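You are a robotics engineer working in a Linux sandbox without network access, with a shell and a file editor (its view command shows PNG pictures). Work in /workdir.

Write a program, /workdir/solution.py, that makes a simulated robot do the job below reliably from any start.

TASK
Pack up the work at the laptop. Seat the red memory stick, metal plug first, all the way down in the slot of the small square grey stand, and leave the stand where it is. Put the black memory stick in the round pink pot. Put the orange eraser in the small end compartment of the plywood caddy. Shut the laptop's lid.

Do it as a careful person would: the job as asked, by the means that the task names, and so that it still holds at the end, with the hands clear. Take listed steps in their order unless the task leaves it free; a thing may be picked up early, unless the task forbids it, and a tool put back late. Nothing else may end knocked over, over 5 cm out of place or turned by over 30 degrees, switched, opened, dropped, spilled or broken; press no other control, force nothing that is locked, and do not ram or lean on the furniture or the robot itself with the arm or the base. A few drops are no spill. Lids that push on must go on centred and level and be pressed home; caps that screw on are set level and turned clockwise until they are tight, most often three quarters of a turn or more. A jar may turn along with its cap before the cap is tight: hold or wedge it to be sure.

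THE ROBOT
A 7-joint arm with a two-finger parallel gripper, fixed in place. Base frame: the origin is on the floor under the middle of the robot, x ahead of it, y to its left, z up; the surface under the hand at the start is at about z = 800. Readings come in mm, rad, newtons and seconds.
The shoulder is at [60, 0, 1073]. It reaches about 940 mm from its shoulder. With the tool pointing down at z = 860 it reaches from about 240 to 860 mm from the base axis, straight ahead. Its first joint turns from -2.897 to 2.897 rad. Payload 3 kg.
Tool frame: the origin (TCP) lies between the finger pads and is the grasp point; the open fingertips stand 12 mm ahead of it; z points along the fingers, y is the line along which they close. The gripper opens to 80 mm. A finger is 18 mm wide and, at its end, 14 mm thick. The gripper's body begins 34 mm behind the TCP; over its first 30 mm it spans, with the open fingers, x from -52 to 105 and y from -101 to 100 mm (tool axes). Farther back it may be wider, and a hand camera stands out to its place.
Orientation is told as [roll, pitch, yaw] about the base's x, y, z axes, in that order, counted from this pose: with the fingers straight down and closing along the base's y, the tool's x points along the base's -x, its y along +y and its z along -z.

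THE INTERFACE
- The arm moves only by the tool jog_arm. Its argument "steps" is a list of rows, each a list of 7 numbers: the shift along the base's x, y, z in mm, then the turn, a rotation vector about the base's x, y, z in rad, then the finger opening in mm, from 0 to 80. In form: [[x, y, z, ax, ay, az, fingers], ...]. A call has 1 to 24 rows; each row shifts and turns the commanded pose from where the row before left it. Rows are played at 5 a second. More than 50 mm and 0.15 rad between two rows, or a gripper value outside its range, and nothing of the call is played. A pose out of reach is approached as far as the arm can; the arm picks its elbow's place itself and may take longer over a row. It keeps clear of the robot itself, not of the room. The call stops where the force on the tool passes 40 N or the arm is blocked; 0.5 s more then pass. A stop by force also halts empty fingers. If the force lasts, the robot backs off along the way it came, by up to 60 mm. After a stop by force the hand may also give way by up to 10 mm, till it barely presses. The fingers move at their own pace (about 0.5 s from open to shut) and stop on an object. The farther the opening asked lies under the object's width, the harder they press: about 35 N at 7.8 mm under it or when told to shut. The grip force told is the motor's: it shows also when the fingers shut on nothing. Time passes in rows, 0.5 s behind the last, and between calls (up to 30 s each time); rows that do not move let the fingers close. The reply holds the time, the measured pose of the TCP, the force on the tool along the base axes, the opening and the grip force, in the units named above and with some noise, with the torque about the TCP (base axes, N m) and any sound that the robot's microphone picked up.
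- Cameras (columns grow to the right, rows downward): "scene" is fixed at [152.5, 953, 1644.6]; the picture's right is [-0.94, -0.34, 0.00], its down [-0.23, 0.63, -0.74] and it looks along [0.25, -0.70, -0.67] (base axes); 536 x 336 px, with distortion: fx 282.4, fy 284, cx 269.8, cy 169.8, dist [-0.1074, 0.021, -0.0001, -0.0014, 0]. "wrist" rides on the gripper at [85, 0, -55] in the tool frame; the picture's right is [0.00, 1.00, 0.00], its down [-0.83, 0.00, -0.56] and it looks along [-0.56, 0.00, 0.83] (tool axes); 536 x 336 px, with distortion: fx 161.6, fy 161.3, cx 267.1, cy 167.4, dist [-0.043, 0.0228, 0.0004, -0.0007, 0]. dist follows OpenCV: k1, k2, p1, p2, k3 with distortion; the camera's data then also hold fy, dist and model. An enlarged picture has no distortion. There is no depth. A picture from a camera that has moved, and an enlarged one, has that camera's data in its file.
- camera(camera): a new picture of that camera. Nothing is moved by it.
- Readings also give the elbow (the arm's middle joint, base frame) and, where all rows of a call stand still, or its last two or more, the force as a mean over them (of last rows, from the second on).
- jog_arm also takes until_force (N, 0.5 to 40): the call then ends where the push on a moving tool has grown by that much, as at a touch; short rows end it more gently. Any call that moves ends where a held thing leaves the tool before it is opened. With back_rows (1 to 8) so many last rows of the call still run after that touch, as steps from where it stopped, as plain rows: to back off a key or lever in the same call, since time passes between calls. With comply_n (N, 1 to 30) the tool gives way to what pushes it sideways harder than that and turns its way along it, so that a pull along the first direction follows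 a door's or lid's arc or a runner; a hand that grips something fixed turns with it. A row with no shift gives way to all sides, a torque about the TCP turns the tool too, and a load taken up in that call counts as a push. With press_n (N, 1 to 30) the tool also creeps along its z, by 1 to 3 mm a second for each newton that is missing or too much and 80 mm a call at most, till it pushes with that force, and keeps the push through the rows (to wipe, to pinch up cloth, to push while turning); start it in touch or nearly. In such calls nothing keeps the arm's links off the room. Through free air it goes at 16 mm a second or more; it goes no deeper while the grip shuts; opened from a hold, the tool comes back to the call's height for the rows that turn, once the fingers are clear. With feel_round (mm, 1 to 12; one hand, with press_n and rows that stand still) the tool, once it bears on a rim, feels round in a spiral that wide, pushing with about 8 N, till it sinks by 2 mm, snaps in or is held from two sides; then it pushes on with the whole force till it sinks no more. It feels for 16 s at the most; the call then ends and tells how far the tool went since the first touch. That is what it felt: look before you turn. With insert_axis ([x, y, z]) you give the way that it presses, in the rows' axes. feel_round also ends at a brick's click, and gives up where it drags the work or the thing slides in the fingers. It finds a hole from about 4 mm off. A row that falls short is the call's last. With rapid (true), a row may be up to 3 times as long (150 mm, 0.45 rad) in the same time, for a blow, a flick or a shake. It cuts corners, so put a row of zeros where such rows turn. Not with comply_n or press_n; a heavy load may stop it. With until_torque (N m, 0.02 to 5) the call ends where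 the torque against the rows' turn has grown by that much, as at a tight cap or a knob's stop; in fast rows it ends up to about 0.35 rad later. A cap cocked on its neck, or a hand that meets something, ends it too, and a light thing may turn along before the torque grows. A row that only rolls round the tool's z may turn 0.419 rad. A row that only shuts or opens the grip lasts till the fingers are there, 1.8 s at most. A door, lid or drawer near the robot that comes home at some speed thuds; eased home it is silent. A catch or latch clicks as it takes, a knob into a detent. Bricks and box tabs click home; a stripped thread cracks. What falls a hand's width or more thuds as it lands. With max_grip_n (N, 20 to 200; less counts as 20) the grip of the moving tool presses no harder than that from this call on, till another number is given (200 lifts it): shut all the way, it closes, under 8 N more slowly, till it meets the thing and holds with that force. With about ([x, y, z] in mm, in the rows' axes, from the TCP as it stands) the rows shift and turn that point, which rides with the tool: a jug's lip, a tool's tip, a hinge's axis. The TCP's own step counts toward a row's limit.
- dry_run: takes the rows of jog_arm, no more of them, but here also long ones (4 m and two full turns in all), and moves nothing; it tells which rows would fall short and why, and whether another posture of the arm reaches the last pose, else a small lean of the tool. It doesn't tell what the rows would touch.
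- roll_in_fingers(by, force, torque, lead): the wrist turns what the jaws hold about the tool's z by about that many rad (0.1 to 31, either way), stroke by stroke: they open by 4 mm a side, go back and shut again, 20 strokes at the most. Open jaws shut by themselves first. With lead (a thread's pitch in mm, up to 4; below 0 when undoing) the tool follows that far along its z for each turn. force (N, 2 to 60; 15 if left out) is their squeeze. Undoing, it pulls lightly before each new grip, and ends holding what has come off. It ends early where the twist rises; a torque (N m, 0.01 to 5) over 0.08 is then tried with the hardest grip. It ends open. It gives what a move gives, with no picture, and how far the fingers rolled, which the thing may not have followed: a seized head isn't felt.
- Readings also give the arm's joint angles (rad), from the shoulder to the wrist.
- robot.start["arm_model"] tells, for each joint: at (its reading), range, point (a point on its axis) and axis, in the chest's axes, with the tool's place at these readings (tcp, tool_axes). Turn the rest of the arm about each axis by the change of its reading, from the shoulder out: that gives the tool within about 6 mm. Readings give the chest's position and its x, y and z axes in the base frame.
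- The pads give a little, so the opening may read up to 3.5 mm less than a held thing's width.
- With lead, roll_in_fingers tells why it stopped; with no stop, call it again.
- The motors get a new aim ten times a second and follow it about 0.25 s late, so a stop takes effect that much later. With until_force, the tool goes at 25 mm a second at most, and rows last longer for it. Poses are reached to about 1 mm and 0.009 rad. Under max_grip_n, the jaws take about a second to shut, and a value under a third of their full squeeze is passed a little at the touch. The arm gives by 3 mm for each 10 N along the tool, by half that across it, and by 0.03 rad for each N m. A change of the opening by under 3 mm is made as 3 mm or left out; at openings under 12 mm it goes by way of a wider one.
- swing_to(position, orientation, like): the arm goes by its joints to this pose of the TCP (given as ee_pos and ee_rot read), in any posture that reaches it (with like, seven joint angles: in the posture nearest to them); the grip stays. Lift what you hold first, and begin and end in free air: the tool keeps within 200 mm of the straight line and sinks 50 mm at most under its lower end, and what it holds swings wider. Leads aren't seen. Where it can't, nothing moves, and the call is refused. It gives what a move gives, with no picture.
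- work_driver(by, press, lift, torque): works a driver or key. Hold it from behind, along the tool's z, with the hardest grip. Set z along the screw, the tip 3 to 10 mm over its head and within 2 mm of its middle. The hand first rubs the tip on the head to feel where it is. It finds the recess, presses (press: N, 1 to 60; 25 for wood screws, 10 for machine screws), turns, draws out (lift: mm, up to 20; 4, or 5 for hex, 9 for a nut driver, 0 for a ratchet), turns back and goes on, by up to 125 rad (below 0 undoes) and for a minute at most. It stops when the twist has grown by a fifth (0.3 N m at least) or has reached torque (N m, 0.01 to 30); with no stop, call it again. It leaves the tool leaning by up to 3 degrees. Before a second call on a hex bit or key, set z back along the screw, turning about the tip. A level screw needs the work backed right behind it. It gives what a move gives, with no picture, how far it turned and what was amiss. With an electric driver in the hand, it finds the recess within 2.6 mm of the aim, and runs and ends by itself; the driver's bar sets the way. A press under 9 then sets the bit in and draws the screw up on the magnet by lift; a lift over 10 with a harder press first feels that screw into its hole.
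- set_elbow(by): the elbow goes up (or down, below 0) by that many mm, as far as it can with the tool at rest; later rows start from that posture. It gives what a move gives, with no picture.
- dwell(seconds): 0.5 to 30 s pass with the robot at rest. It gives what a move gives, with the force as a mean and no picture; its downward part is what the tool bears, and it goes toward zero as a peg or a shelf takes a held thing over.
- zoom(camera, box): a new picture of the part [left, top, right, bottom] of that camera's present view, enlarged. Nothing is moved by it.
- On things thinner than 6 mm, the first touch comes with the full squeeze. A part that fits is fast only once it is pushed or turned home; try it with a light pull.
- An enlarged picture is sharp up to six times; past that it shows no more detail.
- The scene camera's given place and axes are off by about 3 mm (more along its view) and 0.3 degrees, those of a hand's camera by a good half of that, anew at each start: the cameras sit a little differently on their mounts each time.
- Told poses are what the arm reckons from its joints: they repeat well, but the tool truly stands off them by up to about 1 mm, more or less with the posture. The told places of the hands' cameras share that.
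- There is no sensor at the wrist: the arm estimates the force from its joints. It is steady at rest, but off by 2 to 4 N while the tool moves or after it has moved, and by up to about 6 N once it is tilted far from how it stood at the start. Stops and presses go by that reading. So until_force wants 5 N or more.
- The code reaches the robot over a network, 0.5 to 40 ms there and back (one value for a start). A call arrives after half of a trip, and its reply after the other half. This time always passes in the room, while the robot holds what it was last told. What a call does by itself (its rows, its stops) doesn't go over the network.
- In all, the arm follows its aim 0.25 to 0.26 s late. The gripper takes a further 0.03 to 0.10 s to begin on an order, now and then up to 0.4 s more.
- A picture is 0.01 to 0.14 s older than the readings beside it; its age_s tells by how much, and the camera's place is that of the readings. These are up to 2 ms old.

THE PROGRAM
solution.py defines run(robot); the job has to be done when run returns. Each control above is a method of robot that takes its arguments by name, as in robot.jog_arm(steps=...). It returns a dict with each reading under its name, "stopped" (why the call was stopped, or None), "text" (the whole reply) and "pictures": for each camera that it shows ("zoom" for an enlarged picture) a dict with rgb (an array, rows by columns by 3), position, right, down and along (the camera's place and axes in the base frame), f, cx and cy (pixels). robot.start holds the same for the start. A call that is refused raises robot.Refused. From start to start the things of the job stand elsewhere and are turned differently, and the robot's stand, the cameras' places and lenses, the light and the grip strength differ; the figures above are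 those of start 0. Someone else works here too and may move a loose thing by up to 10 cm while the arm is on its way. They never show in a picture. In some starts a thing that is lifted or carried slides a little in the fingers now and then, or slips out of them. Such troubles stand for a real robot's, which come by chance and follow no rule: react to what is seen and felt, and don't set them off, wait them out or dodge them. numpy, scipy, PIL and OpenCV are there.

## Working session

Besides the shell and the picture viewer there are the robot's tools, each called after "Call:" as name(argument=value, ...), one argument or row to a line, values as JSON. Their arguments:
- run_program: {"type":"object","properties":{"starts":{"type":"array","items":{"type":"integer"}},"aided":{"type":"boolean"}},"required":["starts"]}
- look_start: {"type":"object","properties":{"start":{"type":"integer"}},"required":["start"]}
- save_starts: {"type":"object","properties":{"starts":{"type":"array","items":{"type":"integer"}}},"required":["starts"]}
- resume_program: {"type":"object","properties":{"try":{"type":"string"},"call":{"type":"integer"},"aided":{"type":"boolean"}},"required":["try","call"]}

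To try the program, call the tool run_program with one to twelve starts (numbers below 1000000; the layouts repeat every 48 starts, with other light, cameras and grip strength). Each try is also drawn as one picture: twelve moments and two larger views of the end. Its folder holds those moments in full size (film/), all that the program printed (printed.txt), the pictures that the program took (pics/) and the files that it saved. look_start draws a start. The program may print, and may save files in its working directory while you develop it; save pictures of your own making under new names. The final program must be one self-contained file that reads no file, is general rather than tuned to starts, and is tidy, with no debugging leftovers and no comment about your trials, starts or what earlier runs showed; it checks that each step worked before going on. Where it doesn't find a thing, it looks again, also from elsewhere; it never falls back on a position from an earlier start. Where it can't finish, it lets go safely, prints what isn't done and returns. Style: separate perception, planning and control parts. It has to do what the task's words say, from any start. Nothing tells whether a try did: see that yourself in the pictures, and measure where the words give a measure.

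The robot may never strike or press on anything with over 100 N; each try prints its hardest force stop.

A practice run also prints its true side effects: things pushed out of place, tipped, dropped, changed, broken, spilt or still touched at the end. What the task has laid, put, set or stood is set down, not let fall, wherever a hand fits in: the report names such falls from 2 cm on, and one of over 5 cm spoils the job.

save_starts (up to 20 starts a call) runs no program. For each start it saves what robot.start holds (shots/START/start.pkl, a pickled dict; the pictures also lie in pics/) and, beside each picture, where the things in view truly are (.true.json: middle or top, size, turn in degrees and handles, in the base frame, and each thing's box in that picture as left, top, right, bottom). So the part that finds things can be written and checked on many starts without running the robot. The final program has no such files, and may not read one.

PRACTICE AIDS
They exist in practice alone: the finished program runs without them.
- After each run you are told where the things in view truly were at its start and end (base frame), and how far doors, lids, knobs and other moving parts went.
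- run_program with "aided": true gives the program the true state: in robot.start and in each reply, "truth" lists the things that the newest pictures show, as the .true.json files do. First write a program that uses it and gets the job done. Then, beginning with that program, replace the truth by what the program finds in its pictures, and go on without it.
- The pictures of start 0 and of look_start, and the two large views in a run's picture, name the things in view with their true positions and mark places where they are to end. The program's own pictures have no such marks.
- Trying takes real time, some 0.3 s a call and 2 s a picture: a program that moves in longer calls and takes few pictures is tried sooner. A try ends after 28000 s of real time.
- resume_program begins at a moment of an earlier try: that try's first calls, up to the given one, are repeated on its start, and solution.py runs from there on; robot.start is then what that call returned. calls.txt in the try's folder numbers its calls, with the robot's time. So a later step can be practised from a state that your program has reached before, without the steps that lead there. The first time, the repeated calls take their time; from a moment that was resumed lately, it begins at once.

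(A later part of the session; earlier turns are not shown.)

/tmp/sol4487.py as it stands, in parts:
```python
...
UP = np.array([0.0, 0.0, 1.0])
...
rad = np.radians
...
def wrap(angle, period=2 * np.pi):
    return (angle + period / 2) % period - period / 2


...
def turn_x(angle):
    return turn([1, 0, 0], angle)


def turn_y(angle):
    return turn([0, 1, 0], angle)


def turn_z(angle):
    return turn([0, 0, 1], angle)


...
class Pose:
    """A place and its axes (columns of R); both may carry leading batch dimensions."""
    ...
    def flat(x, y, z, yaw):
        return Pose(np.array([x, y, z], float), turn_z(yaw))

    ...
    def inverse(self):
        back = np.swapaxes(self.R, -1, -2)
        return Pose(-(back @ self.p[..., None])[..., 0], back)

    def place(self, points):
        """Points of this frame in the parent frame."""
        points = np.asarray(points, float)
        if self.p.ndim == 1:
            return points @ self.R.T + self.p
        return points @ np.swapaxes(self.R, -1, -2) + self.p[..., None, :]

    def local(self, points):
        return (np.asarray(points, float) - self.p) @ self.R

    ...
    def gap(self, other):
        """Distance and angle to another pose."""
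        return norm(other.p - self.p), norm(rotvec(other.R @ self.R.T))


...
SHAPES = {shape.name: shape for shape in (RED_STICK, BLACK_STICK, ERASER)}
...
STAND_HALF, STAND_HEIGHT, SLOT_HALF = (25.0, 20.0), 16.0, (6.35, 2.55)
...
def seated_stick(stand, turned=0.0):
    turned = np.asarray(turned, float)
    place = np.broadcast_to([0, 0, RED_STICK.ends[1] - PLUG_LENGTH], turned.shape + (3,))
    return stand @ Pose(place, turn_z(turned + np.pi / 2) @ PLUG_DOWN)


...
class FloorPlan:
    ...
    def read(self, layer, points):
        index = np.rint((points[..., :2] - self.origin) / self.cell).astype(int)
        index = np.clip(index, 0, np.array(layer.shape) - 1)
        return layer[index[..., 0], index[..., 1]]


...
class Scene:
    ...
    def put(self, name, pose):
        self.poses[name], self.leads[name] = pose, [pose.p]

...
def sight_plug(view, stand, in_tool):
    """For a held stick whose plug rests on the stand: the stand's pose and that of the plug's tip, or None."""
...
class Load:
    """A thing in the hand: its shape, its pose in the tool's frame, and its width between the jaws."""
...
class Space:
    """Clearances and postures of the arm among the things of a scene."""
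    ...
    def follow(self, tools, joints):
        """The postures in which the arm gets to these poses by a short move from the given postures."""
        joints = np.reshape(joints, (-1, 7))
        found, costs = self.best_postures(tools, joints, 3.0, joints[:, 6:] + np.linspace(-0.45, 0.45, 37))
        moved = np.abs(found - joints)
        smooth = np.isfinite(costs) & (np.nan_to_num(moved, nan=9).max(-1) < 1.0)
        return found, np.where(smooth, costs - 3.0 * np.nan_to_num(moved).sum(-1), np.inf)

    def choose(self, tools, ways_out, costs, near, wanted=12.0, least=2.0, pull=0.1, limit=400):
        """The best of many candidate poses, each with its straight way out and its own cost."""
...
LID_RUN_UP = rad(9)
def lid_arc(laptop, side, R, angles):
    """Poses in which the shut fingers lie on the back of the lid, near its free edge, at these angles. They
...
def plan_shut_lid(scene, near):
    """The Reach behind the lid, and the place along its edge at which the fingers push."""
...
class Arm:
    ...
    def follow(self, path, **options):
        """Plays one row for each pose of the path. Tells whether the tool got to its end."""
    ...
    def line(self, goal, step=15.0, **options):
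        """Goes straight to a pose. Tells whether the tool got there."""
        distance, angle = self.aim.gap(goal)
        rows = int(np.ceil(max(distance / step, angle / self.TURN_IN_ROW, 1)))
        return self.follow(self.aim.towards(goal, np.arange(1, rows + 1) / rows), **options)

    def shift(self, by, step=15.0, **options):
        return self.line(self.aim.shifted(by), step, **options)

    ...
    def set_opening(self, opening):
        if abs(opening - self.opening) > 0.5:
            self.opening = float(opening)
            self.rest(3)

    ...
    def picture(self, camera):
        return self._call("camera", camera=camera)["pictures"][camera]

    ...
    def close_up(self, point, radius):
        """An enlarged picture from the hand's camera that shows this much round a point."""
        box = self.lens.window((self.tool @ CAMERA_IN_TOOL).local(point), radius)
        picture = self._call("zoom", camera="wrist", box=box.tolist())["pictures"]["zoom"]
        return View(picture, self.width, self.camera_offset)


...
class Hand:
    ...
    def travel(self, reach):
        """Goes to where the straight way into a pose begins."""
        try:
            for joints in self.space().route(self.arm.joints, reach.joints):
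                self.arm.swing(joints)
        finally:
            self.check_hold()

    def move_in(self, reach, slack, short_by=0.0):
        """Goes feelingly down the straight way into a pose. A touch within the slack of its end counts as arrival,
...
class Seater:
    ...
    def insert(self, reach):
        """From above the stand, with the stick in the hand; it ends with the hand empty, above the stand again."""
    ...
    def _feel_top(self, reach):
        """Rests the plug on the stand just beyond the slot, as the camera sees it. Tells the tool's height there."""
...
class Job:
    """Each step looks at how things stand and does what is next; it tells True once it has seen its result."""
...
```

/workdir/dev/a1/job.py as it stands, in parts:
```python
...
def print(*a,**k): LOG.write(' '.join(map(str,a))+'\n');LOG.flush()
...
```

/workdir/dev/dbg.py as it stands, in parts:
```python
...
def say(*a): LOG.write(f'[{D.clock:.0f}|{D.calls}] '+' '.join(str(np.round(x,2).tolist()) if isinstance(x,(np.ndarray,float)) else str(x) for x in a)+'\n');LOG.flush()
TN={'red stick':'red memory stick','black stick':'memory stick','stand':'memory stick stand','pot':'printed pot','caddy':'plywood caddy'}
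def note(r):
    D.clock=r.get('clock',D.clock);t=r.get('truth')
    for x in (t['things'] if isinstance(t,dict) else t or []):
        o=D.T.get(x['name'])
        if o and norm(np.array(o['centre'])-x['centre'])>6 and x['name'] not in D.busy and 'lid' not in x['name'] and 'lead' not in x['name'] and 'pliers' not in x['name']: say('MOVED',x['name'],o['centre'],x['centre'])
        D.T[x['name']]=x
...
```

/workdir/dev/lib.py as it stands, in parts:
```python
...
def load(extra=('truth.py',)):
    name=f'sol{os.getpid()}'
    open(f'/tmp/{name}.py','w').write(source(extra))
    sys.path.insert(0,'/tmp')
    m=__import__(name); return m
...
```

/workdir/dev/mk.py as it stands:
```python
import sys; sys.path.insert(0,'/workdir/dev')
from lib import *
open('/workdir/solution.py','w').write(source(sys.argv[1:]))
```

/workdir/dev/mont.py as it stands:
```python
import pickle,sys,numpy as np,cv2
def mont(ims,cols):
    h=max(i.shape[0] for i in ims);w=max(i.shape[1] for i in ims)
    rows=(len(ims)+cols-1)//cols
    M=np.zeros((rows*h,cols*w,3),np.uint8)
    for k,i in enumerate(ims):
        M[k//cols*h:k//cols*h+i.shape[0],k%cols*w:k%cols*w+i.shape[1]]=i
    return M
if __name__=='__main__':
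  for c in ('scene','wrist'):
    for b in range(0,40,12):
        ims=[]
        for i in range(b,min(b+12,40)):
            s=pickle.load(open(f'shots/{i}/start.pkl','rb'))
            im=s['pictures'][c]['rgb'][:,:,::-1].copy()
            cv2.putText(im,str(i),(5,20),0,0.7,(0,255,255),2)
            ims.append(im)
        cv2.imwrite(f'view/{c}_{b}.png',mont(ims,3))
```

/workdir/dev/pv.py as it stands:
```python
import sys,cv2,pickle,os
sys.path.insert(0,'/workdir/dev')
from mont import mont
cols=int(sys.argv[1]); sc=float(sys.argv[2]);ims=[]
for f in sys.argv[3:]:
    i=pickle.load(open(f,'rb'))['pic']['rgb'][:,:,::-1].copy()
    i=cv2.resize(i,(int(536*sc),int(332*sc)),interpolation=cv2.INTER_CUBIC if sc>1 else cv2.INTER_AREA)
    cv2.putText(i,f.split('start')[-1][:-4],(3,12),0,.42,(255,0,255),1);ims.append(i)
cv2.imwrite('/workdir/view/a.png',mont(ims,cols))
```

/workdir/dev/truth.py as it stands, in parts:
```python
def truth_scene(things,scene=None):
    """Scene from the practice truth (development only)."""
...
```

View /workdir/view/a.png

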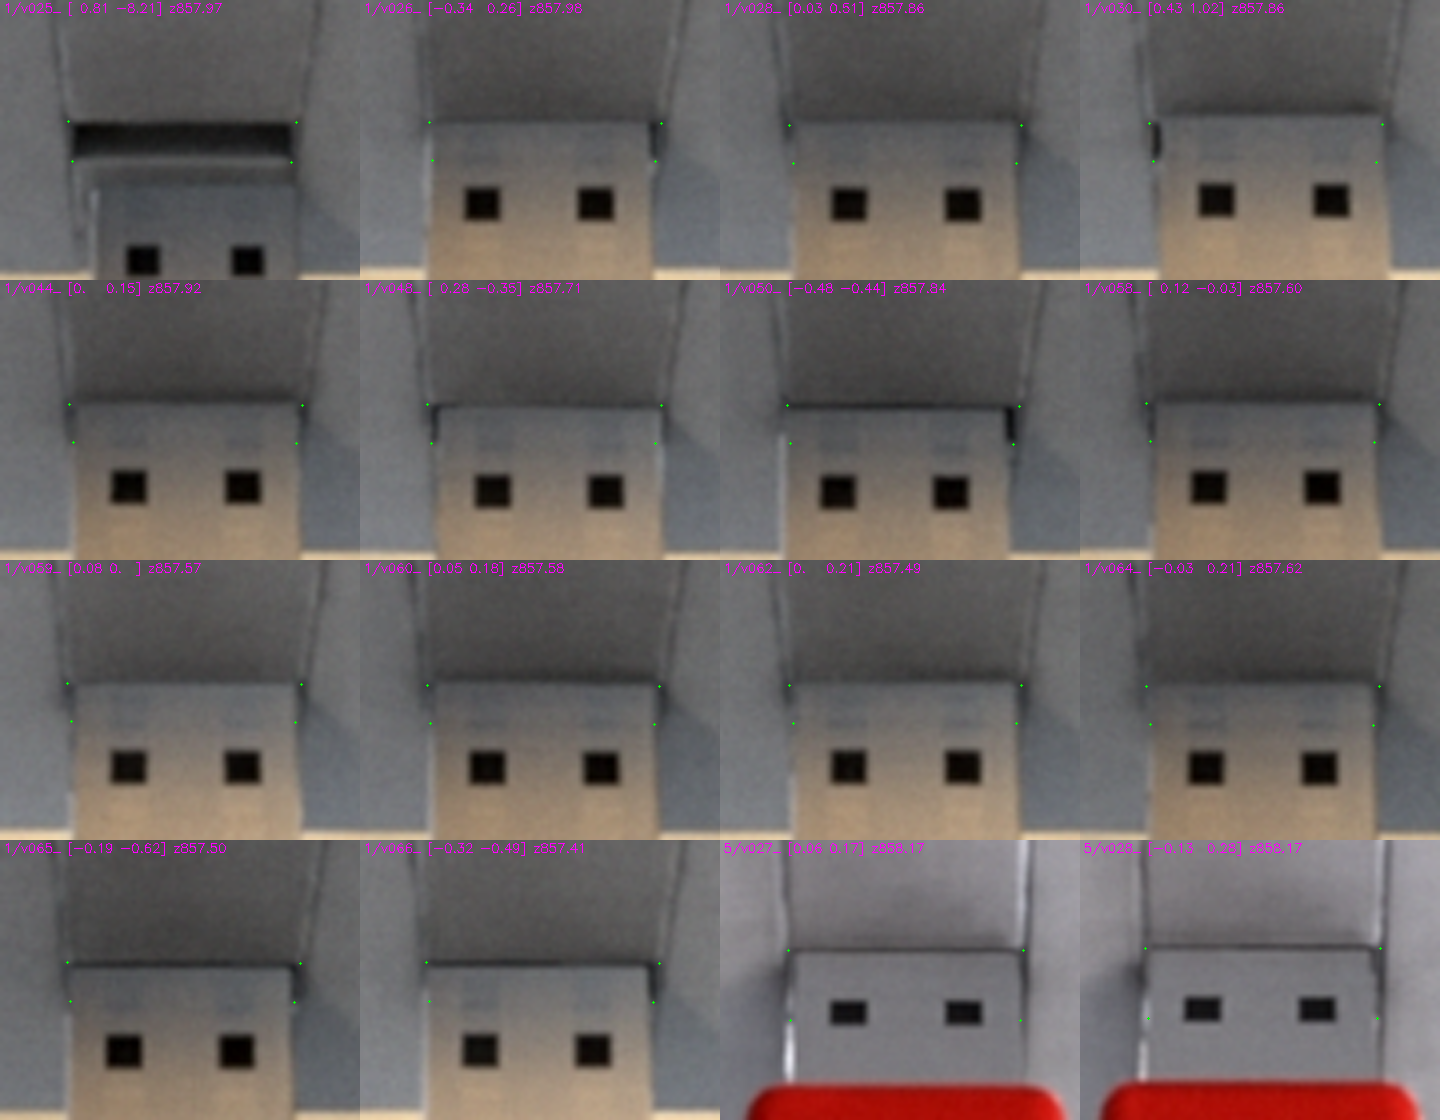

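```bash
cd /workdir; python3 - <<'E'
import sys,re; sys.path.insert(0,'/workdir/dev')
from lib import *
import numpy as np
L={m[1]:(eval(m[2]),float(m[3])) for m in re.finditer(r'(v\d+_find_slot_) (\[.*?\]) \S+ z (\S+)',open('/workdir/runs/016_start1/log.txt').read())}
top=None;rows=[]
for f in sorted(glob.glob('/workdir/runs/016_start1/v*find_slot*.pkl')):
    d=pickle.load(open(f,'rb'));T=d['truth'];s,k=T['memory stick stand'],T['red memory stick']
    (x,y),z=L[os.path.basename(f)[:-4]]
    par=round((k['yaw']-s['yaw'])/180)%2
    if abs(y)>2.5: top=z;print(f[-20:-4],'parity',par,'tilt',k['tilt'],'top',z,k['foot_top_z'],np.round(d['load'][2][2],2));continue
    rows.append((x,y,z-top,par))
rows=np.array(rows)
for par in (0,1):
    r=rows[rows[:,3]==par]
    print('parity',par,len(r))
    for a,b in ((-2,-.4),(-.4,-.2),(-.2,0),(0,.15),(.15,.3),(.3,.5),(.5,.8),(.8,3)):
        m=(r[:,1]>=a)&(r[:,1]<b)&(abs(r[:,0])<.3)
        print(a,b,m.sum(),r[m,2].round(1))
E
grep -n "" runs/016_start1/calls.txt | sed -n 222,232p | cut -c1-260
```

```text
/v025_find_slot_ parity 1 tilt 1 top 858.1 [816.0, 866.0] [0.87 0.   0.5 ]
/v040_find_slot_ parity 1 tilt 1 top 858.2 [816.0, 866.0] [0.87 0.   0.5 ]
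/v055_find_slot_ parity 1 tilt 2 top 858.1 [816.0, 866.0] [0.87 0.   0.5 ]
/v074_find_slot_ parity 1 tilt 4 top 858.0 [816.0, 866.0] [ 0.87 -0.    0.5 ]
/v089_find_slot_ parity 1 tilt 3 top 857.7 [816.0, 866.0] [ 0.87 -0.    0.5 ]
/v133_find_slot_ parity 1 tilt 1 top 857.8 [816.0, 866.0] [ 0.87 -0.    0.5 ]
/v148_find_slot_ parity 1 tilt 1 top 857.9 [816.0, 866.0] [ 0.87 -0.    0.5 ]
/v163_find_slot_ parity 1 tilt 2 top 857.8 [816.0, 866.0] [ 0.87 -0.    0.5 ]
/v184_find_slot_ parity 1 tilt 0 top 858.0 [816.0, 866.0] [ 0.77  0.   -0.64]
/v199_find_slot_ parity 1 tilt 1 top 857.7 [816.0, 866.0] [ 0.77  0.   -0.64]
/v214_find_slot_ parity 1 tilt 1 top 857.5 [816.0, 866.0] [ 0.77  0.   -0.64]
/v233_find_slot_ parity 0 tilt 1 top 857.4 [816.0, 866.0] [ 0.77  0.   -0.64]
/v248_find_slot_ parity 0 tilt 1 top 857.2 [816.0, 866.0] [ 0.77  0.   -0.64]
/v263_find_slot_ parity 0 tilt 2 top 857.1 [816.0, 866.0] [ 0.77  0.   -0.64]
parity 0 42
-2 -0.4 0 []
-0.4 -0.2 3 [-0.1 -0.2 -0.4]
-0.2 0 1 [-0.3]
0 0.15 1 [0.]
0.15 0.3 3 [-0.2 -0.3 -0.1]
0.3 0.5 9 [-0.1  0.  -0.1 -0.1 -0.3 -0.2 -0.1  0.  -0.5]
0.5 0.8 3 [ 0.  -0.2 -0.2]
0.8 3 3 [-0.4 -0.2  0. ]
parity 1 169
-2 -0.4 1 [-0.2]
-0.4 -0.2 3 [-0.4 -0.2 -0.4]
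-0.2 0 7 [-0.3 -0.2 -0.2 -0.6 -0.2 -0.1 -0.2]
0 0.15 10 [-0.4 -0.2 -0.3 -0.3 -0.3 -0.3 -0.2 -0.2 -0.3  0. ]
0.15 0.3 15 [-0.1 -0.2 -0.3 -0.4 -0.3 -0.5 -0.4 -0.3  0.2 -0.4 -0.2 -0.4 -0.3 -0.3
 -0.3]
0.3 0.5 22 [ 0.1  0.  -0.4 -0.1 -0.4 -0.1  0.1 -0.2 -0.3  0.2  0.  -0.2 -0.2 -0.3
 -0.3 -0.2 -0.2  0.2  0.  -0.3  0.  -0.2]
0.5 0.8 24 [ 0.  -0.2 -0.2  0.2 -0.2 -0.1 -0.1  0.  -0.2 -0.1 -0.4 -0.2 -0.4 -0.4
  0.  -0.1  0.3  0.   0.1  0.1 -0.2 -0.1 -0.4 -0.2]
0.8 3 16 [-0.2  0.1  0.1 -0.1 -0.2  0.  -0.1 -0.2  0.2  0.1  0.1  0.  -0.2  0.
 -0.1 -0.4]
222:222 235.5 s jog_arm
223:223 237.4 s jog_arm
224:224 237.4 s zoom
225:225 238.2 s jog_arm
226:226 239.0 s jog_arm
227:227 240.9 s jog_arm
228:228 240.9 s zoom
229:229 241.7 s jog_arm
230:230 242.5 s jog_arm
231:231 244.4 s jog_arm
232:232 244.4 s zoom
```

```bash
cd /workdir; cat > solution.py <<'E'
def run(robot):
    r=robot.dwell(seconds=0.5);z0=r['ee_pos'][2];print(r['ee_pos'],r['ft_force'])
    for f in (4,5,6,8,8):
        r=robot.jog_arm(steps=[[0,0,-1,0,0,0,0]]*14,until_force=f)
        T={t['name']:t for t in r['truth']['things']} if isinstance(r.get('truth'),dict) else {t['name']:t for t in r['truth']}
        print(f,round(z0-r['ee_pos'][2],2),r['ft_force'],r.get('heard'),T['red memory stick']['foot_top_z'],T['red memory stick']['tilt'],r['stopped'])
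E
```

```text
(no output)
```

Call:
resume_program(
  try="016_start1",
  call=224,
  aided=true,
)

```text
start 1: the program ran to its end; ended at 245 s after 6 calls; force stops 0; side effects: usb spare is still touched; picture: runs/017_start1/film.png
truly, at the start (base frame, mm): red memory stick middle [238.0, 252.0, 804.0], turned -45.0 degrees; memory stick stand middle [518.0, 274.0, 808.0], turned 126.0 degrees; memory stick middle [138.0, 323.0, 804.0], turned -45.0 degrees; printed pot middle [249.0, 342.0, 822.0], turned -142.0 degrees; eraser middle [539.0, 376.0, 806.0], turned -152.0 degrees; plywood caddy middle [617.0, 618.0, 833.0], turned -45.0 degrees; laptop lid middle [684.0, 138.0, 919.0], turned to 100.0 degrees (shut 0.0, open 125.0); full white filament spool middle [353.0, 806.0, 1273.0], turned -45.0 degrees; sponge middle [233.0, 559.0, 816.0]
truly, at the end (base frame, mm): red memory stick middle [522.0, 276.0, 841.0], turned -54.0 degrees; memory stick stand middle [521.0, 276.0, 808.0], turned 126.0 degrees; memory stick middle [138.0, 323.0, 804.0], turned -45.0 degrees; eraser middle [539.0, 376.0, 806.0], turned -152.0 degrees; plywood caddy middle [617.0, 618.0, 833.0], turned -45.0 degrees; laptop lid middle [684.0, 138.0, 919.0], turned to 100.0 degrees (shut 0.0, open 125.0); clean print sheet middle [384.0, 462.0, 801.0], turned -45.0 degrees; laptop middle [594.0, 48.0, 805.0], turned -45.0 degrees; small pliers middle [606.0, 549.0, 860.0], turned -45.0 degrees; pliers handle middle [590.0, 565.0, 876.0], turned to 0.0 degrees (shut 0.0, open 28.0); coiled usb lead middle [667.0, 569.0, 866.0], turned 46.0 degrees; sponge middle [233.0, 559.0, 816.0]; short coiled lead middle [562.0, 679.0, 826.0], turned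 25.0 degrees; short coiled lead middle [555.0, 680.0, 811.0], turned -45.0 degrees; roll of black tape middle [632.0, 681.0, 961.0], turned -45.0 degrees
truly, parts that move: laptop lid turns from 0 (shut) to 125 (open) degrees: 100 at the start, 100 to 100 on the way, 100 at the end; pliers handle turns from 0 (shut) to 28 (open) degrees: 0 at the start, 0 to 0 on the way, 0 at the end
[521.2, 275.2, 857.8] [0.9, -0.2, -0.1]
4 0.1 [0.6, -0.4, 0.8] None [816.0, 866.0] 2 stopped in row 3: the force on the tool changed by as much as was asked; the commanded pose now lies on the row's line, as far along as the tool got
5 0.1 [0.8, -0.1, -0.9] None [816.0, 866.0] 2 stopped in row 4: the force on the tool changed by as much as was asked; the commanded pose now lies on the row's line, as far along as the tool got
6 0.1 [0.2, -1.3, 0.6] None [816.0, 866.0] 2 stopped in row 4: the force on the tool changed by as much as was asked; the commanded pose now lies on the row's line, as far along as the tool got
8 0.1 [0.3, 0.3, 1.0] None [816.0, 866.0] 3 stopped in row 5: the force on the tool changed by as much as was asked; the commanded pose now lies on the row's line, as far along as the tool got
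8 0.1 [-0.5, 0.8, 0.1] None [816.0, 866.0] 3 stopped in row 5: the force on the tool changed by as much as was asked; the commanded pose now lies on the row's line, as far along as the tool got
```

```bash
cd /workdir; cat > solution.py <<'E'
def run(robot):
    r=robot.dwell(seconds=0.5);z0=r['ee_pos'][2];print(r['ee_pos'],r['ft_force'])
    for f in (11,14,18,22,26):
        r=robot.jog_arm(steps=[[0,0,-1,0,0,0,0]]*18,until_force=f)
        T={t['name']:t for t in r['truth']['things']} if isinstance(r.get('truth'),dict) else {t['name']:t for t in r['truth']}
        print(f,round(z0-r['ee_pos'][2],2),r['ft_force'],r.get('heard'),T['red memory stick']['foot_top_z'],T['red memory stick']['tilt'],r['stopped'][:20])
E
```

```text
(no output)
```

Call:
resume_program(
  try="016_start1",
  call=224,
  aided=true,
)

```text
start 1: the program ran to its end; ended at 251 s after 6 calls; force stops 0; side effects: usb spare is still touched; picture: runs/018_start1/film.png
truly, at the start (base frame, mm): red memory stick middle [238.0, 252.0, 804.0], turned -45.0 degrees; memory stick stand middle [518.0, 274.0, 808.0], turned 126.0 degrees; memory stick middle [138.0, 323.0, 804.0], turned -45.0 degrees; printed pot middle [249.0, 342.0, 822.0], turned -142.0 degrees; eraser middle [539.0, 376.0, 806.0], turned -152.0 degrees; plywood caddy middle [617.0, 618.0, 833.0], turned -45.0 degrees; laptop lid middle [684.0, 138.0, 919.0], turned to 100.0 degrees (shut 0.0, open 125.0); full white filament spool middle [353.0, 806.0, 1273.0], turned -45.0 degrees; sponge middle [233.0, 559.0, 816.0]
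truly, at the end (base frame, mm): red memory stick middle [521.0, 276.0, 841.0], turned -54.0 degrees; memory stick stand middle [521.0, 275.0, 808.0], turned 125.0 degrees; memory stick middle [138.0, 323.0, 804.0], turned -45.0 degrees; eraser middle [539.0, 376.0, 806.0], turned -152.0 degrees; plywood caddy middle [617.0, 618.0, 833.0], turned -45.0 degrees; laptop lid middle [684.0, 138.0, 919.0], turned to 100.0 degrees (shut 0.0, open 125.0); clean print sheet middle [384.0, 462.0, 801.0], turned -45.0 degrees; laptop middle [594.0, 48.0, 805.0], turned -45.0 degrees; small pliers middle [606.0, 549.0, 860.0], turned -45.0 degrees; pliers handle middle [590.0, 565.0, 876.0], turned to 0.0 degrees (shut 0.0, open 28.0); coiled usb lead middle [667.0, 569.0, 866.0], turned 46.0 degrees; sponge middle [233.0, 559.0, 816.0]; short coiled lead middle [562.0, 679.0, 826.0], turned 25.0 degrees; short coiled lead middle [555.0, 680.0, 811.0], turned -45.0 degrees; roll of black tape middle [632.0, 681.0, 961.0], turned -45.0 degrees
truly, parts that move: laptop lid turns from 0 (shut) to 125 (open) degrees: 100 at the start, 100 to 100 on the way, 100 at the end; pliers handle turns from 0 (shut) to 28 (open) degrees: 0 at the start, 0 to 0 on the way, 0 at the end
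[521.1, 275.5, 857.9] [0.8, -0.1, 0.0]
11 0.1 [-0.5, 0.2, 0.7] None [816.0, 866.0] 2 stopped in row 6: th
14 0.1 [-0.2, -1.6, -0.2] None [816.0, 866.0] 3 stopped in row 7: th
18 0.2 [-0.4, -2.4, 0.2] None [816.0, 866.0] 3 stopped in row 9: th
22 0.3 [0.8, -1.4, 2.3] None [816.0, 866.0] 3 stopped in row 12: t
26 0.7 [0.1, -1.2, 1.5] None [816.0, 866.0] 7 stopped in row 15: t
```

```bash
cd /workdir; cat > dev/res.py <<'E'

def restore(robot,f):
    """Job with the scene of a saved picture (development only)."""
    note(robot.start);d=pickle.load(open(f,'rb'));job=D.job=Job(robot)
    ts=truth_scene(list(d['truth'].values()));job.scene.plan,job.scene.wall_fittings=ts.plan,ts.wall_fittings
    for n,(p,R) in d['poses'].items(): job.scene.put(n,Pose(p,R))
    job.arm.camera_offset=d['offset']
    if d['load']:
        n,p,R,w=d['load'];job.hand.load=Load(SHAPES[n],Pose(p,R),w);job.arm.opening=0.
    return job
E
cat > dev/ex6.py <<'E'

def run(robot):
    job=restore(robot,'/workdir/runs/016_start1/v059_find_slot_.pkl');arm,sc,hand=job.arm,job.scene,job.hand
    def scan(top):
        for want in [(0,y) for y in (0,-.3,-.6,-.9,-.15,-.45,-.75,.3,0,.15)]:
            st=sc.poses['stand'];v=arm.close_up(st.p,36);st,tip=sight_plug(v,st,hand.load.in_tool)
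            sc.put('stand',Pose.flat(*st.p[:2],816,st.yaw));sg=np.sign(st.local(v.camera.p)[1])
            goal=st.place([want[0]*sg,want[1]*sg,0])
            aim=Pose(np.r_[(arm.aim.p+goal-tip.p)[:2],top+3],turn_z(wrap(st.yaw-tip.yaw,np.pi))@arm.aim.R)
            arm.shift((aim.p[2]-arm.aim.p[2])*UP);arm.line(aim,step=4);arm.shift(-8*UP,step=1,until_force=6)
            say('want',want,'sank',top-arm.tool.p[2])
            if top-arm.tool.p[2]>1.3: return True
    top=858.1
    if scan(top): return
    arm.shift(40*UP)
    tools=seated_stick(sc.poses['stand'],[0,np.pi])@hand.load.in_tool.inverse()
    k=int(np.argmax([arm.tool.gap(tools[i])[1] for i in (0,1)]))
    reach=Space(sc,34,without=['red stick','stand']).choose(tools[[k]],50*UP,0.,arm.joints,wanted=20,least=3)
    hand.travel(reach)
    top=job.seater._feel_top(reach)
    scan(top)
E
python3 dev/mk.py truth.py dbg.py res.py ex6.py
```

```text
(no output)
```

Call:
resume_program(
  try="016_start1",
  call=224,
  aided=true,
)

```text
start 1: the program ran to its end; ended at 248 s after 13 calls; force stops 0; side effects: usb spare is still touched; picture: runs/019_start1/film.png
truly, at the start (base frame, mm): red memory stick middle [238.0, 252.0, 804.0], turned -45.0 degrees; memory stick stand middle [518.0, 274.0, 808.0], turned 126.0 degrees; memory stick middle [138.0, 323.0, 804.0], turned -45.0 degrees; printed pot middle [249.0, 342.0, 822.0], turned -142.0 degrees; eraser middle [539.0, 376.0, 806.0], turned -152.0 degrees; plywood caddy middle [617.0, 618.0, 833.0], turned -45.0 degrees; laptop lid middle [684.0, 138.0, 919.0], turned to 100.0 degrees (shut 0.0, open 125.0); full white filament spool middle [353.0, 806.0, 1273.0], turned -45.0 degrees; sponge middle [233.0, 559.0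, 816.0]
truly, at the end (base frame, mm): red memory stick middle [522.0, 276.0, 838.0], turned -54.0 degrees; memory stick stand middle [521.0, 276.0, 808.0], turned 126.0 degrees; memory stick middle [138.0, 323.0, 804.0], turned -45.0 degrees; eraser middle [539.0, 376.0, 806.0], turned -152.0 degrees; plywood caddy middle [617.0, 618.0, 833.0], turned -45.0 degrees; laptop lid middle [684.0, 138.0, 919.0], turned to 100.0 degrees (shut 0.0, open 125.0); clean print sheet middle [384.0, 462.0, 801.0], turned -45.0 degrees; laptop middle [594.0, 48.0, 805.0], turned -45.0 degrees; small pliers middle [606.0, 549.0, 860.0], turned -45.0 degrees; pliers handle middle [590.0, 565.0, 876.0], turned to 0.0 degrees (shut 0.0, open 28.0); coiled usb lead middle [667.0, 569.0, 866.0], turned 46.0 degrees; short coiled lead middle [562.0, 679.0, 826.0], turned 25.0 degrees; sponge middle [233.0, 559.0, 816.0]; short coiled lead middle [555.0, 680.0, 811.0], turned -45.0 degrees; roll of black tape middle [632.0, 681.0, 961.0], turned -45.0 degrees
truly, parts that move: laptop lid turns from 0 (shut) to 125 (open) degrees: 100 at the start, 100 to 100 on the way, 100 at the end; pliers handle turns from 0 (shut) to 28 (open) degrees: 0 at the start, 0 to 0 on the way, 0 at the end
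```

```bash
cd /workdir; cat runs/019_start1/log.txt runs/019_start1/printed.txt | cut -c1-150
```

```text
[237|2] v002_scan_ [0.05, -0.01] 0.09 z 857.9 lag [0.0, 0.0]
[241|5] want (0, 0) sank 0.3
[241|6] v003_scan_ [-0.02, -0.01] 0.13 z 857.8 lag [-0.03, 0.05]
[244|9] want (0, -0.3) sank 0.3
[244|10] v004_scan_ [0.03, 0.11] -0.33 z 857.8 lag [0.01, 0.42]
[248|13] want (0, -0.6) sank 2.8
```

```bash
cd /workdir; cat > dev/ex7.py <<'E'

def run(robot):
    job=restore(robot,F);arm,sc,hand=job.arm,job.scene,job.hand;rng=np.random.default_rng(1)
    st=sc.poses['stand'];st,tip=sight_plug(arm.close_up(st.p,36),st,hand.load.in_tool)
    top=arm.tool.p[2]
    for trial in range(16):
        al,be=rad([(12,5),(9,4)][trial%2])
        sy=-np.sign(st.R[:,1]@(-arm.aim.R[:,2]+.1*arm.aim.R[:,0]));sx=(1,1,-1,-1)[trial%4]
        if trial%8>3: sy=-sy
        sg=np.array([sx,sy,0])
        tip=Pose(tip.p,turn_z(st.yaw+wrap(tip.yaw-st.yaw,np.pi)))
        tool_in_tip=tip.inverse()@arm.aim
        e=rng.uniform(-.5,.5,3)*[1,1,0]
        def at(out,z,s):
            R=turn_x(-sy*al*s)@turn_y(sx*be*s)
            q=sg*(np.r_[SLOT_HALF,0]+out)+z*UP+e
            return st@Pose(q-R@(sg*[6,2.25,0]),R)@tool_in_tip
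        arm.shift(4*UP);arm.line(at(-1.4,3,1),step=4);arm.line(at(-1.4,-6,1),step=1,until_force=6)
        dip=(arm.aim.p-at(-1.4,0,1).p)[2]
        a=arm.line(at(.7,dip-.1,1),step=1)
        b=arm.line(at(1.1,-2.0,1),step=.7,until_force=7)
        d2=(arm.aim.p-at(1.1,0,1).p)[2]
        c=arm.line(at(.7,d2,0),step=1)
        arm.shift(-6*UP,step=1,until_force=6)
        sank=top-arm.tool.p[2]
        say('trial',trial,np.degrees(al),sg,'e',e,'dip',dip,'d2',d2,'sank',sank,'stand',D.T['memory stick stand']['centre'],D.T['memory stick stand']['yaw'],'tilt',D.T['red memory stick']['tilt'])
        arm.shift((top+4-arm.aim.p[2])*UP,step=2)
        arm.shift(-9*st.R[:,1]*np.sign(st.R[:,1]@arm.aim.R[:,0]));arm.shift(-9*UP,step=1,until_force=6);top=arm.tool.p[2]
        st,tip=sight_plug(arm.close_up(st.p,36),Pose.flat(*st.p[:2],816,st.yaw),hand.load.in_tool)
F='/workdir/runs/016_start1/v059_find_slot_.pkl'
E
python3 dev/mk.py truth.py dbg.py res.py ex7.py
```

```text
(no output)
```

Call:
resume_program(
  try="016_start1",
  call=224,
  aided=true,
)

```text
start 1: the program crashed; ended at 268 s after 24 calls; force stops 0; side effects: usb spare is still touched; picture: runs/020_start1/film.png
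truly, at the start (base frame, mm): red memory stick middle [238.0, 252.0, 804.0], turned -45.0 degrees; memory stick stand middle [518.0, 274.0, 808.0], turned 126.0 degrees; memory stick middle [138.0, 323.0, 804.0], turned -45.0 degrees; printed pot middle [249.0, 342.0, 822.0], turned -142.0 degrees; eraser middle [539.0, 376.0, 806.0], turned -152.0 degrees; plywood caddy middle [617.0, 618.0, 833.0], turned -45.0 degrees; laptop lid middle [684.0, 138.0, 919.0], turned to 100.0 degrees (shut 0.0, open 125.0); full white filament spool middle [353.0, 806.0, 1273.0], turned -45.0 degrees; sponge middle [233.0, 559.0, 816.0]
truly, at the end (base frame, mm): red memory stick middle [544.0, 296.0, 836.0], turned -54.0 degrees; memory stick stand middle [543.0, 295.0, 808.0], turned 126.0 degrees; memory stick middle [138.0, 323.0, 804.0], turned -45.0 degrees; printed pot middle [249.0, 342.0, 822.0], turned -142.0 degrees; eraser middle [539.0, 376.0, 806.0], turned -152.0 degrees; plywood caddy middle [617.0, 618.0, 833.0], turned -45.0 degrees; laptop lid middle [687.0, 139.0, 919.0], turned to 100.1 degrees (shut 0.0, open 125.0); clean print sheet middle [384.0, 462.0, 801.0], turned -45.0 degrees; laptop middle [595.0, 51.0, 805.0], turned -46.0 degrees; small pliers middle [606.0, 549.0, 860.0], turned -45.0 degrees; pliers handle middle [590.0, 565.0, 876.0], turned to 0.0 degrees (shut 0.0, open 28.0); coiled usb lead middle [667.0, 569.0, 866.0], turned 46.0 degrees; short coiled lead middle [562.0, 679.0, 826.0], turned 25.0 degrees; short coiled lead middle [555.0, 680.0, 811.0], turned -45.0 degrees; sponge middle [233.0, 559.0, 816.0]; roll of black tape middle [632.0, 681.0, 961.0], turned -45.0 degrees
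truly, parts that move: laptop lid turns from 0 (shut) to 125 (open) degrees: 100 at the start, 100 to 100.1 on the way, 100.1 at the end; pliers handle turns from 0 (shut) to 28 (open) degrees: 0 at the start, 0 to 0 on the way, 0 at the end
Traceback (most recent call last):
  File "solution.py", line 2429, in run
    st,tip=sight_plug(arm.close_up(st.p,36),Pose.flat(*st.p[:2],816,st.yaw),hand.load.in_tool)
    ^^^^^^
TypeError: cannot unpack non-iterable NoneType object
```

```bash
cd /workdir; cat runs/020_start1/log.txt runs/020_start1/printed.txt | grep -v v0 | cut -c1-170
```

```text
[249|9] trial 0 12.0 [1.0, -1.0, 0.0] e [0.01, 0.45, -0.0] dip -0.93 d2 -2.0 sank 5.2 stand [520.0, 276.0, 808.0] 126.0 tilt 3
[251|10] MOVED memory stick stand [520.0, 276.0, 808.0] [520.0, 277.0, 817.0]
[252|11] MOVED memory stick stand [520.0, 277.0, 817.0] [527.0, 282.0, 817.0]
[254|12] MOVED memory stick stand [527.0, 282.0, 817.0] [528.0, 282.0, 809.0]
[256|15] MOVED memory stick stand [528.0, 282.0, 812.0] [534.0, 285.0, 811.0]
[264|20] trial 1 9.0 [1.0, -1.0, 0.0] e [0.45, -0.19, -0.0] dip 2.82 d2 2.72 sank 0.2 stand [536.0, 290.0, 808.0] 126.0 tilt 3
[266|22] MOVED memory stick stand [536.0, 290.0, 812.0] [543.0, 295.0, 813.0]
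Traceback (most recent call last):
  File "solution.py", line 2429, in run
    st,tip=sight_plug(arm.close_up(st.p,36),Pose.flat(*st.p[:2],816,st.yaw),hand.load.in_tool)
    ^^^^^^
TypeError: cannot unpack non-iterable NoneType object
```

```bash
cd /workdir; sed -n 10,30p runs/016_start6/log.txt | cut -c1-170; sed -n 44,58p runs/016_start6/calls.txt | cut -c1-200; echo; sed -n '/eraser_into/,$p' runs/016_start2/log.txt | cut -c1-170
```

```text
[53|43] v019_inspect_red err [0.2, 0.9, 0.0] -0.3
[53|43] plan_red_upright cost 13+6 gaps 21 7 mid z 25
[68|50] seat_red_stick NOWAY the robot refused to move (it found no way there; nothing moved)
[73|53] v020_inspect_red err [0.4, 0.8, 0.0] -0.0
[73|53] plan_red_upright cost 13+6 gaps 21 7 mid z 25
[80|57] seat_red_stick NOWAY the robot refused to move (it found no way there; nothing moved)
[86|62] v021_inspect_red err [0.1, 0.8, 0.0] -0.3
[86|62] plan_red_upright cost 13+6 gaps 21 7 mid z 25
[94|66] seat_red_stick NOWAY the robot refused to move (it found no way there; nothing moved)
[100|70] v022_inspect_red err [0.2, 0.7, 0.0] -0.3
[100|70] plan_red_upright cost 13+6 gaps 21 7 mid z 25
[107|74] seat_red_stick NOWAY the robot refused to move (it found no way there; nothing moved)
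[114|79] v023_inspect_red err [0.3, 0.5, 0.0] -0.3
[114|79] plan_red_upright cost 13+6 gaps 21 7 mid z 25
[122|83] seat_red_stick NOWAY the robot refused to move (it found no way there; nothing moved)
[129|88] v024_inspect_pot err [-0.9, -0.8, 0.0] 0.0
[135|92] v025_inspect_black err [0.4, 0.3, 0.0] 0.0
[135|92] plan_black_into_pot cost 4+6 gaps 42 14 mid z 41
[164|109] let go black stick [0.86, 0.3, 0.05]
[171|114] put_black_stick DONE
[175|117] v029_inspect_caddy err [2.4, 0.2, 0.0] 0.7
44 55.5 s jog_arm
45 59.5 s swing_to
46 61.4 s swing_to
47 63.3 s swing_to
48 65.2 s swing_to
49 66.9 s swing_to
50 68.5 s swing_to
51 70.8 s swing_to
52 72.7 s swing_to
53 72.7 s zoom
54 74.7 s swing_to
55 76.4 s swing_to
56 78.1 s swing_to
57 79.6 s swing_to
58 81.7 s swing_to

[217|163] plan_eraser_into_caddy NOWAY the hand has no room
[217|163] plan_relocation cost 4+3 gaps 23 22 mid z 6
[239|175] let go eraser [0.32, -0.65, 2.19]
[250|182] v045_inspect_caddy err [1.0, 0.2, 0.0] 0.4
[253|185] v046_inspect_eraser err [-0.0, -0.8, 0.0] -0.6
[253|185] plan_eraser_into_caddy cost 0+16 gaps 16 4 mid z 43
[272|192] STOP swing_to the held thing left the tool; the commanded pose is now the measured one [-1.6, -0.5, 1.6]
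[272|192] put_eraser NOWAY the eraser slipped out of the fingers
[278|196] v048_inspect_caddy err [0.6, -0.0, 0.0] 0.2
[279|198] v049_inspect_eraser NONE
[281|201] v051_inspect_eraser err [0.6, -0.3, 0.0] -0.4
[281|201] plan_eraser_into_caddy cost 1+15 gaps 18 6 mid z 45
[296|204] MOVED eraser [695.0, 297.0, 811.0] [619.0, 260.0, 811.0]
[296|205] v052_confirms_eraser DOUBT
[296|205] put_eraser NOWAY the eraser has been moved
[297|206] MOVED eraser [618.0, 259.0, 811.0] [610.0, 256.0, 811.0]
[298|208] v053_inspect_caddy err [1.6, -0.4, 0.0] 0.0
[300|210] v054_inspect_eraser NONE
[302|213] v056_inspect_eraser err [0.5, -0.8, 0.0] 0.3
[302|213] plan_eraser_into_caddy cost 1+15 gaps 18 6 mid z 44
[328|225] let go eraser [-0.89, 0.08, -0.36]
[338|233] v060_inspect_caddy err [1.5, -0.4, 0.0] 0.5
[341|237] v062_inspect_caddy err [0.8, -0.4, 0.0] 0.4
[344|241] v064_inspect_caddy err [0.8, -0.3, 0.0] 0.4
[345|243] v065_inspect_caddy err [0.5, 0.0, 0.0] 0.6
[347|245] v066_inspect_eraser NONE
[384|286] put_eraser NOWAY the eraser was not found
[393|291] v085_inspect_caddy err [0.9, 0.4, 0.0] 0.1
[394|293] v086_inspect_eraser NONE
[432|334] put_eraser NOWAY the eraser was not found
[438|337] v105_inspect_laptop_ err [0.5, -1.6, 0.0] -0.1 lid 100.0
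[448|340] MOVED laptop [665.0, -23.0, 805.0] [628.0, -60.0, 805.0]
[462|346] v106_inspect_laptop_ err [35.6, 34.4, 0.0] -0.3 lid 0.0
[462|346] shut_lid DONE
[462|346] END ["the eraser is not in the caddy's end compartment: the eraser was not found"] cpu 63.75
```

```bash
cd /workdir; ls runs/016_start2/*.pkl | sed -n 42,110p | xargs -n1 basename | tr '\n' ' '; python3 dev/pv.py 4 0.7 runs/016_start2/v0{48,49,50,51,52,53,54,55,56,57,66,86}*.pkl
```

```text
v042_inspect_caddy.pkl v043_inspect_eraser.pkl v044_confirms_eraser.pkl v045_inspect_caddy.pkl v046_inspect_eraser.pkl v047_confirms_eraser.pkl v048_inspect_caddy.pkl v049_inspect_eraser.pkl v050_whereabouts_eraser.pkl v051_inspect_eraser.pkl v052_confirms_eraser.pkl v053_inspect_caddy.pkl v054_inspect_eraser.pkl v055_whereabouts_eraser.pkl v056_inspect_eraser.pkl v057_confirms_eraser.pkl v058_confirms_caddy.pkl v059_sees_inside_caddy.pkl v060_inspect_caddy.pkl v061_sees_inside_caddy.pkl v062_inspect_caddy.pkl v063_sees_inside_caddy.pkl v064_inspect_caddy.pkl v065_inspect_caddy.pkl v066_inspect_eraser.pkl v067_whereabouts_eraser.pkl v068_sweep_.pkl v069_sweep_.pkl v070_sweep_.pkl v071_sweep_.pkl v072_sweep_.pkl v073_sweep_.pkl v074_sweep_.pkl v075_sweep_.pkl v076_sweep_.pkl v077_sweep_.pkl v078_sweep_.pkl v079_sweep_.pkl v080_sweep_.pkl v081_sweep_.pkl v082_sweep_.pkl v083_sweep_.pkl v084_whereabouts_eraser.pkl v085_inspect_caddy.pkl v086_inspect_eraser.pkl v087_whereabouts_eraser.pkl v088_sweep_.pkl v089_sweep_.pkl v090_sweep_.pkl v091_sweep_.pkl v092_sweep_.pkl v093_sweep_.pkl v094_sweep_.pkl v095_sweep_.pkl v096_sweep_.pkl v097_sweep_.pkl v098_sweep_.pkl v099_sweep_.pkl v100_sweep_.pkl v101_sweep_.pkl v102_sweep_.pkl v103_sweep_.pkl v104_whereabouts_eraser.pkl v105_inspect_laptop_.pkl v106_inspect_laptop_.pkl 
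```

View /workdir/view/a.png

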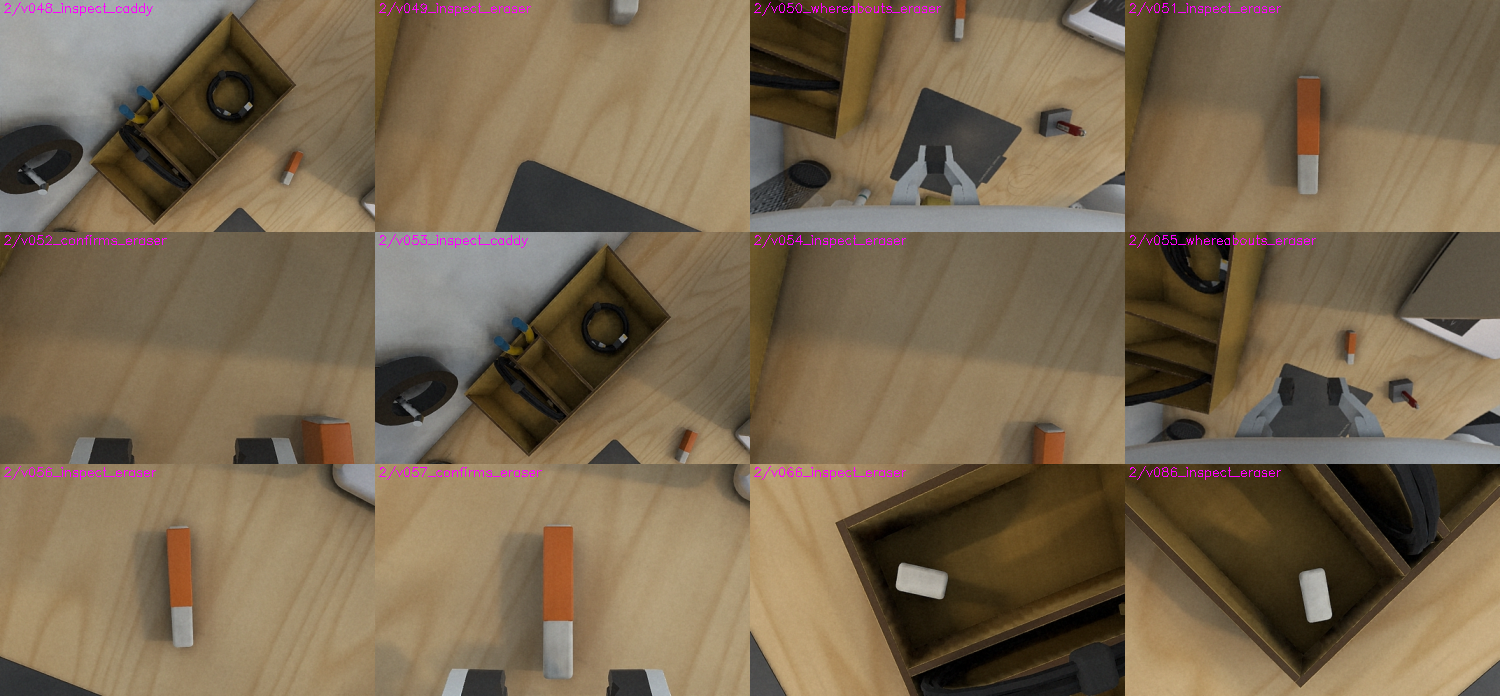

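```bash
cd /workdir; cat > dev/ex8.py <<'E'

def aided_job(robot):
    note(robot.start);job=D.job=Job(robot);job.arm.picture('scene');truth_scene(list(D.T.values()),job.scene);return job
def run(robot):
    job=aided_job(robot);arm,sc,hand=job.arm,job.scene,job.hand
    reach,side=plan_shut_lid(sc,arm.joints);arm.set_opening(0);hand.travel(reach);hand.move_in(reach,slack=3)
    L=sc.poses['laptop'];f0=np.array(robot.dwell(seconds=.5)['ft_force'])
    angles=np.arange(sc.lid_angle+LID_RUN_UP,rad(30),-rad(2));arc=lid_arc(L,side,reach.tool.R,angles);D.busy|={'laptop'}
    say('R',(L.R.T@reach.tool.R).round(1),side)
    for k in range(0,len(angles),4):
        arm.follow(arc[k:k+4]);f=L.R.T@(np.array(robot.dwell(seconds=.5)['ft_force'])-f0);arm.picture('scene');t=D.T['laptop lid']
        say(round(np.degrees(angles[k:k+4][-1])),'lid',t['now'],'slid',L.local(t['pivot']).round(),'f',f.round())
E
python3 dev/mk.py truth.py dbg.py res.py ex8.py
```

```text
(no output)
```

Call:
run_program(
  starts=[2,5,7],
  aided=true,
)

```text
start 2: the program ran to its end; ended at 32 s after 37 calls; force stops 0; side effects: laptop lid is still touched; picture: runs/021_start2/film.png
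truly, at the start (base frame, mm): red memory stick middle [308.0, 181.0, 804.0], turned -45.0 degrees; memory stick stand middle [462.0, 178.0, 808.0], turned 170.0 degrees; memory stick middle [209.0, 252.0, 804.0], turned -45.0 degrees; printed pot middle [25.0, 419.0, 822.0], turned 68.0 degrees; eraser middle [596.0, 449.0, 806.0], turned -55.0 degrees; plywood caddy middle [759.0, 470.0, 833.0], turned 134.0 degrees; laptop lid middle [755.0, 67.0, 919.0], turned to 100.0 degrees (shut 0.0, open 125.0)
truly, at the end (base frame, mm): red memory stick middle [308.0, 181.0, 804.0], turned -45.0 degrees; memory stick stand middle [462.0, 178.0, 808.0], turned 170.0 degrees; printed pot middle [25.0, 419.0, 822.0], turned 68.0 degrees; eraser middle [596.0, 449.0, 806.0], turned -55.0 degrees; plywood caddy middle [759.0, 470.0, 833.0], turned 134.0 degrees; laptop lid middle [658.0, -32.0, 883.0], turned to 40.4 degrees (shut 0.0, open 125.0); laptop middle [640.0, -50.0, 805.0], turned -46.0 degrees
truly, parts that move: laptop lid turns from 0 (shut) to 125 (open) degrees: 100 at the start, 40.4 to 100 on the way, 40.4 at the end; pliers handle turns from 0 (shut) to 28 (open) degrees: 0 at the start, 0 to 0 on the way, 0 at the end

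start 5: the program ran to its end; ended at 34 s after 37 calls; force stops 0; side effects: laptop lid is still touched; picture: runs/021_start5/film.png
truly, at the start (base frame, mm): red memory stick middle [308.0, 181.0, 804.0], turned -45.0 degrees; memory stick stand middle [328.0, 315.0, 808.0], turned -138.0 degrees; memory stick middle [209.0, 252.0, 804.0], turned -45.0 degrees; printed pot middle [151.0, 492.0, 822.0], turned -121.0 degrees; eraser middle [547.0, 175.0, 806.0], turned 82.0 degrees; plywood caddy middle [688.0, 547.0, 833.0], turned -45.0 degrees; laptop lid middle [755.0, 67.0, 919.0], turned to 100.0 degrees (shut 0.0, open 125.0); clean print sheet middle [455.0, 391.0, 801.0], turned -45.0 degrees; sponge middle [304.0, 488.0, 816.0]
truly, at the end (base frame, mm): red memory stick middle [308.0, 181.0, 804.0], turned -45.0 degrees; memory stick stand middle [328.0, 315.0, 808.0], turned -138.0 degrees; memory stick middle [209.0, 252.0, 804.0], turned -45.0 degrees; eraser middle [547.0, 175.0, 806.0], turned 82.0 degrees; plywood caddy middle [688.0, 547.0, 833.0], turned -45.0 degrees; laptop lid middle [655.0, -28.0, 883.0], turned to 40.3 degrees (shut 0.0, open 125.0); laptop middle [637.0, -47.0, 805.0], turned -42.0 degrees
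truly, parts that move: laptop lid turns from 0 (shut) to 125 (open) degrees: 100 at the start, 40.3 to 100 on the way, 40.3 at the end; pliers handle turns from 0 (shut) to 28 (open) degrees: 0 at the start, 0 to 0 on the way, 0 at the end

start 7: the program ran to its end; ended at 33 s after 37 calls; force stops 0; side effects: laptop lid is still touched; picture: runs/021_start7/film.png
truly, at the start (base frame, mm): red memory stick middle [238.0, 322.0, 804.0], turned -45.0 degrees; memory stick stand middle [259.0, 202.0, 808.0], turned 163.0 degrees; memory stick middle [139.0, 393.0, 804.0], turned -45.0 degrees; printed pot middle [35.0, 629.0, 822.0], turned 161.0 degrees; eraser middle [613.0, 462.0, 806.0], turned -75.0 degrees; plywood caddy middle [618.0, 688.0, 833.0], turned -45.0 degrees; laptop lid middle [684.0, 209.0, 919.0], turned to 100.0 degrees (shut 0.0, open 125.0); laptop middle [595.0, 119.0, 805.0], turned -45.0 degrees
truly, at the end (base frame, mm): red memory stick middle [238.0, 322.0, 804.0], turned -45.0 degrees; memory stick stand middle [259.0, 202.0, 808.0], turned 163.0 degrees; memory stick middle [139.0, 393.0, 804.0], turned -45.0 degrees; printed pot middle [35.0, 629.0, 822.0], turned 161.0 degrees; eraser middle [613.0, 462.0, 806.0], turned -75.0 degrees; plywood caddy middle [618.0, 688.0, 833.0], turned -45.0 degrees; laptop lid middle [606.0, 130.0, 870.0], turned to 32.2 degrees (shut 0.0, open 125.0); laptop middle [594.0, 119.0, 805.0], turned -45.0 degrees
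truly, parts that move: laptop lid turns from 0 (shut) to 125 (open) degrees: 100 at the start, 32.2 to 100 on the way, 32.2 at the end; pliers handle turns from 0 (shut) to 28 (open) degrees: 0 at the start, 0 to 0 on the way, 0 at the end
```

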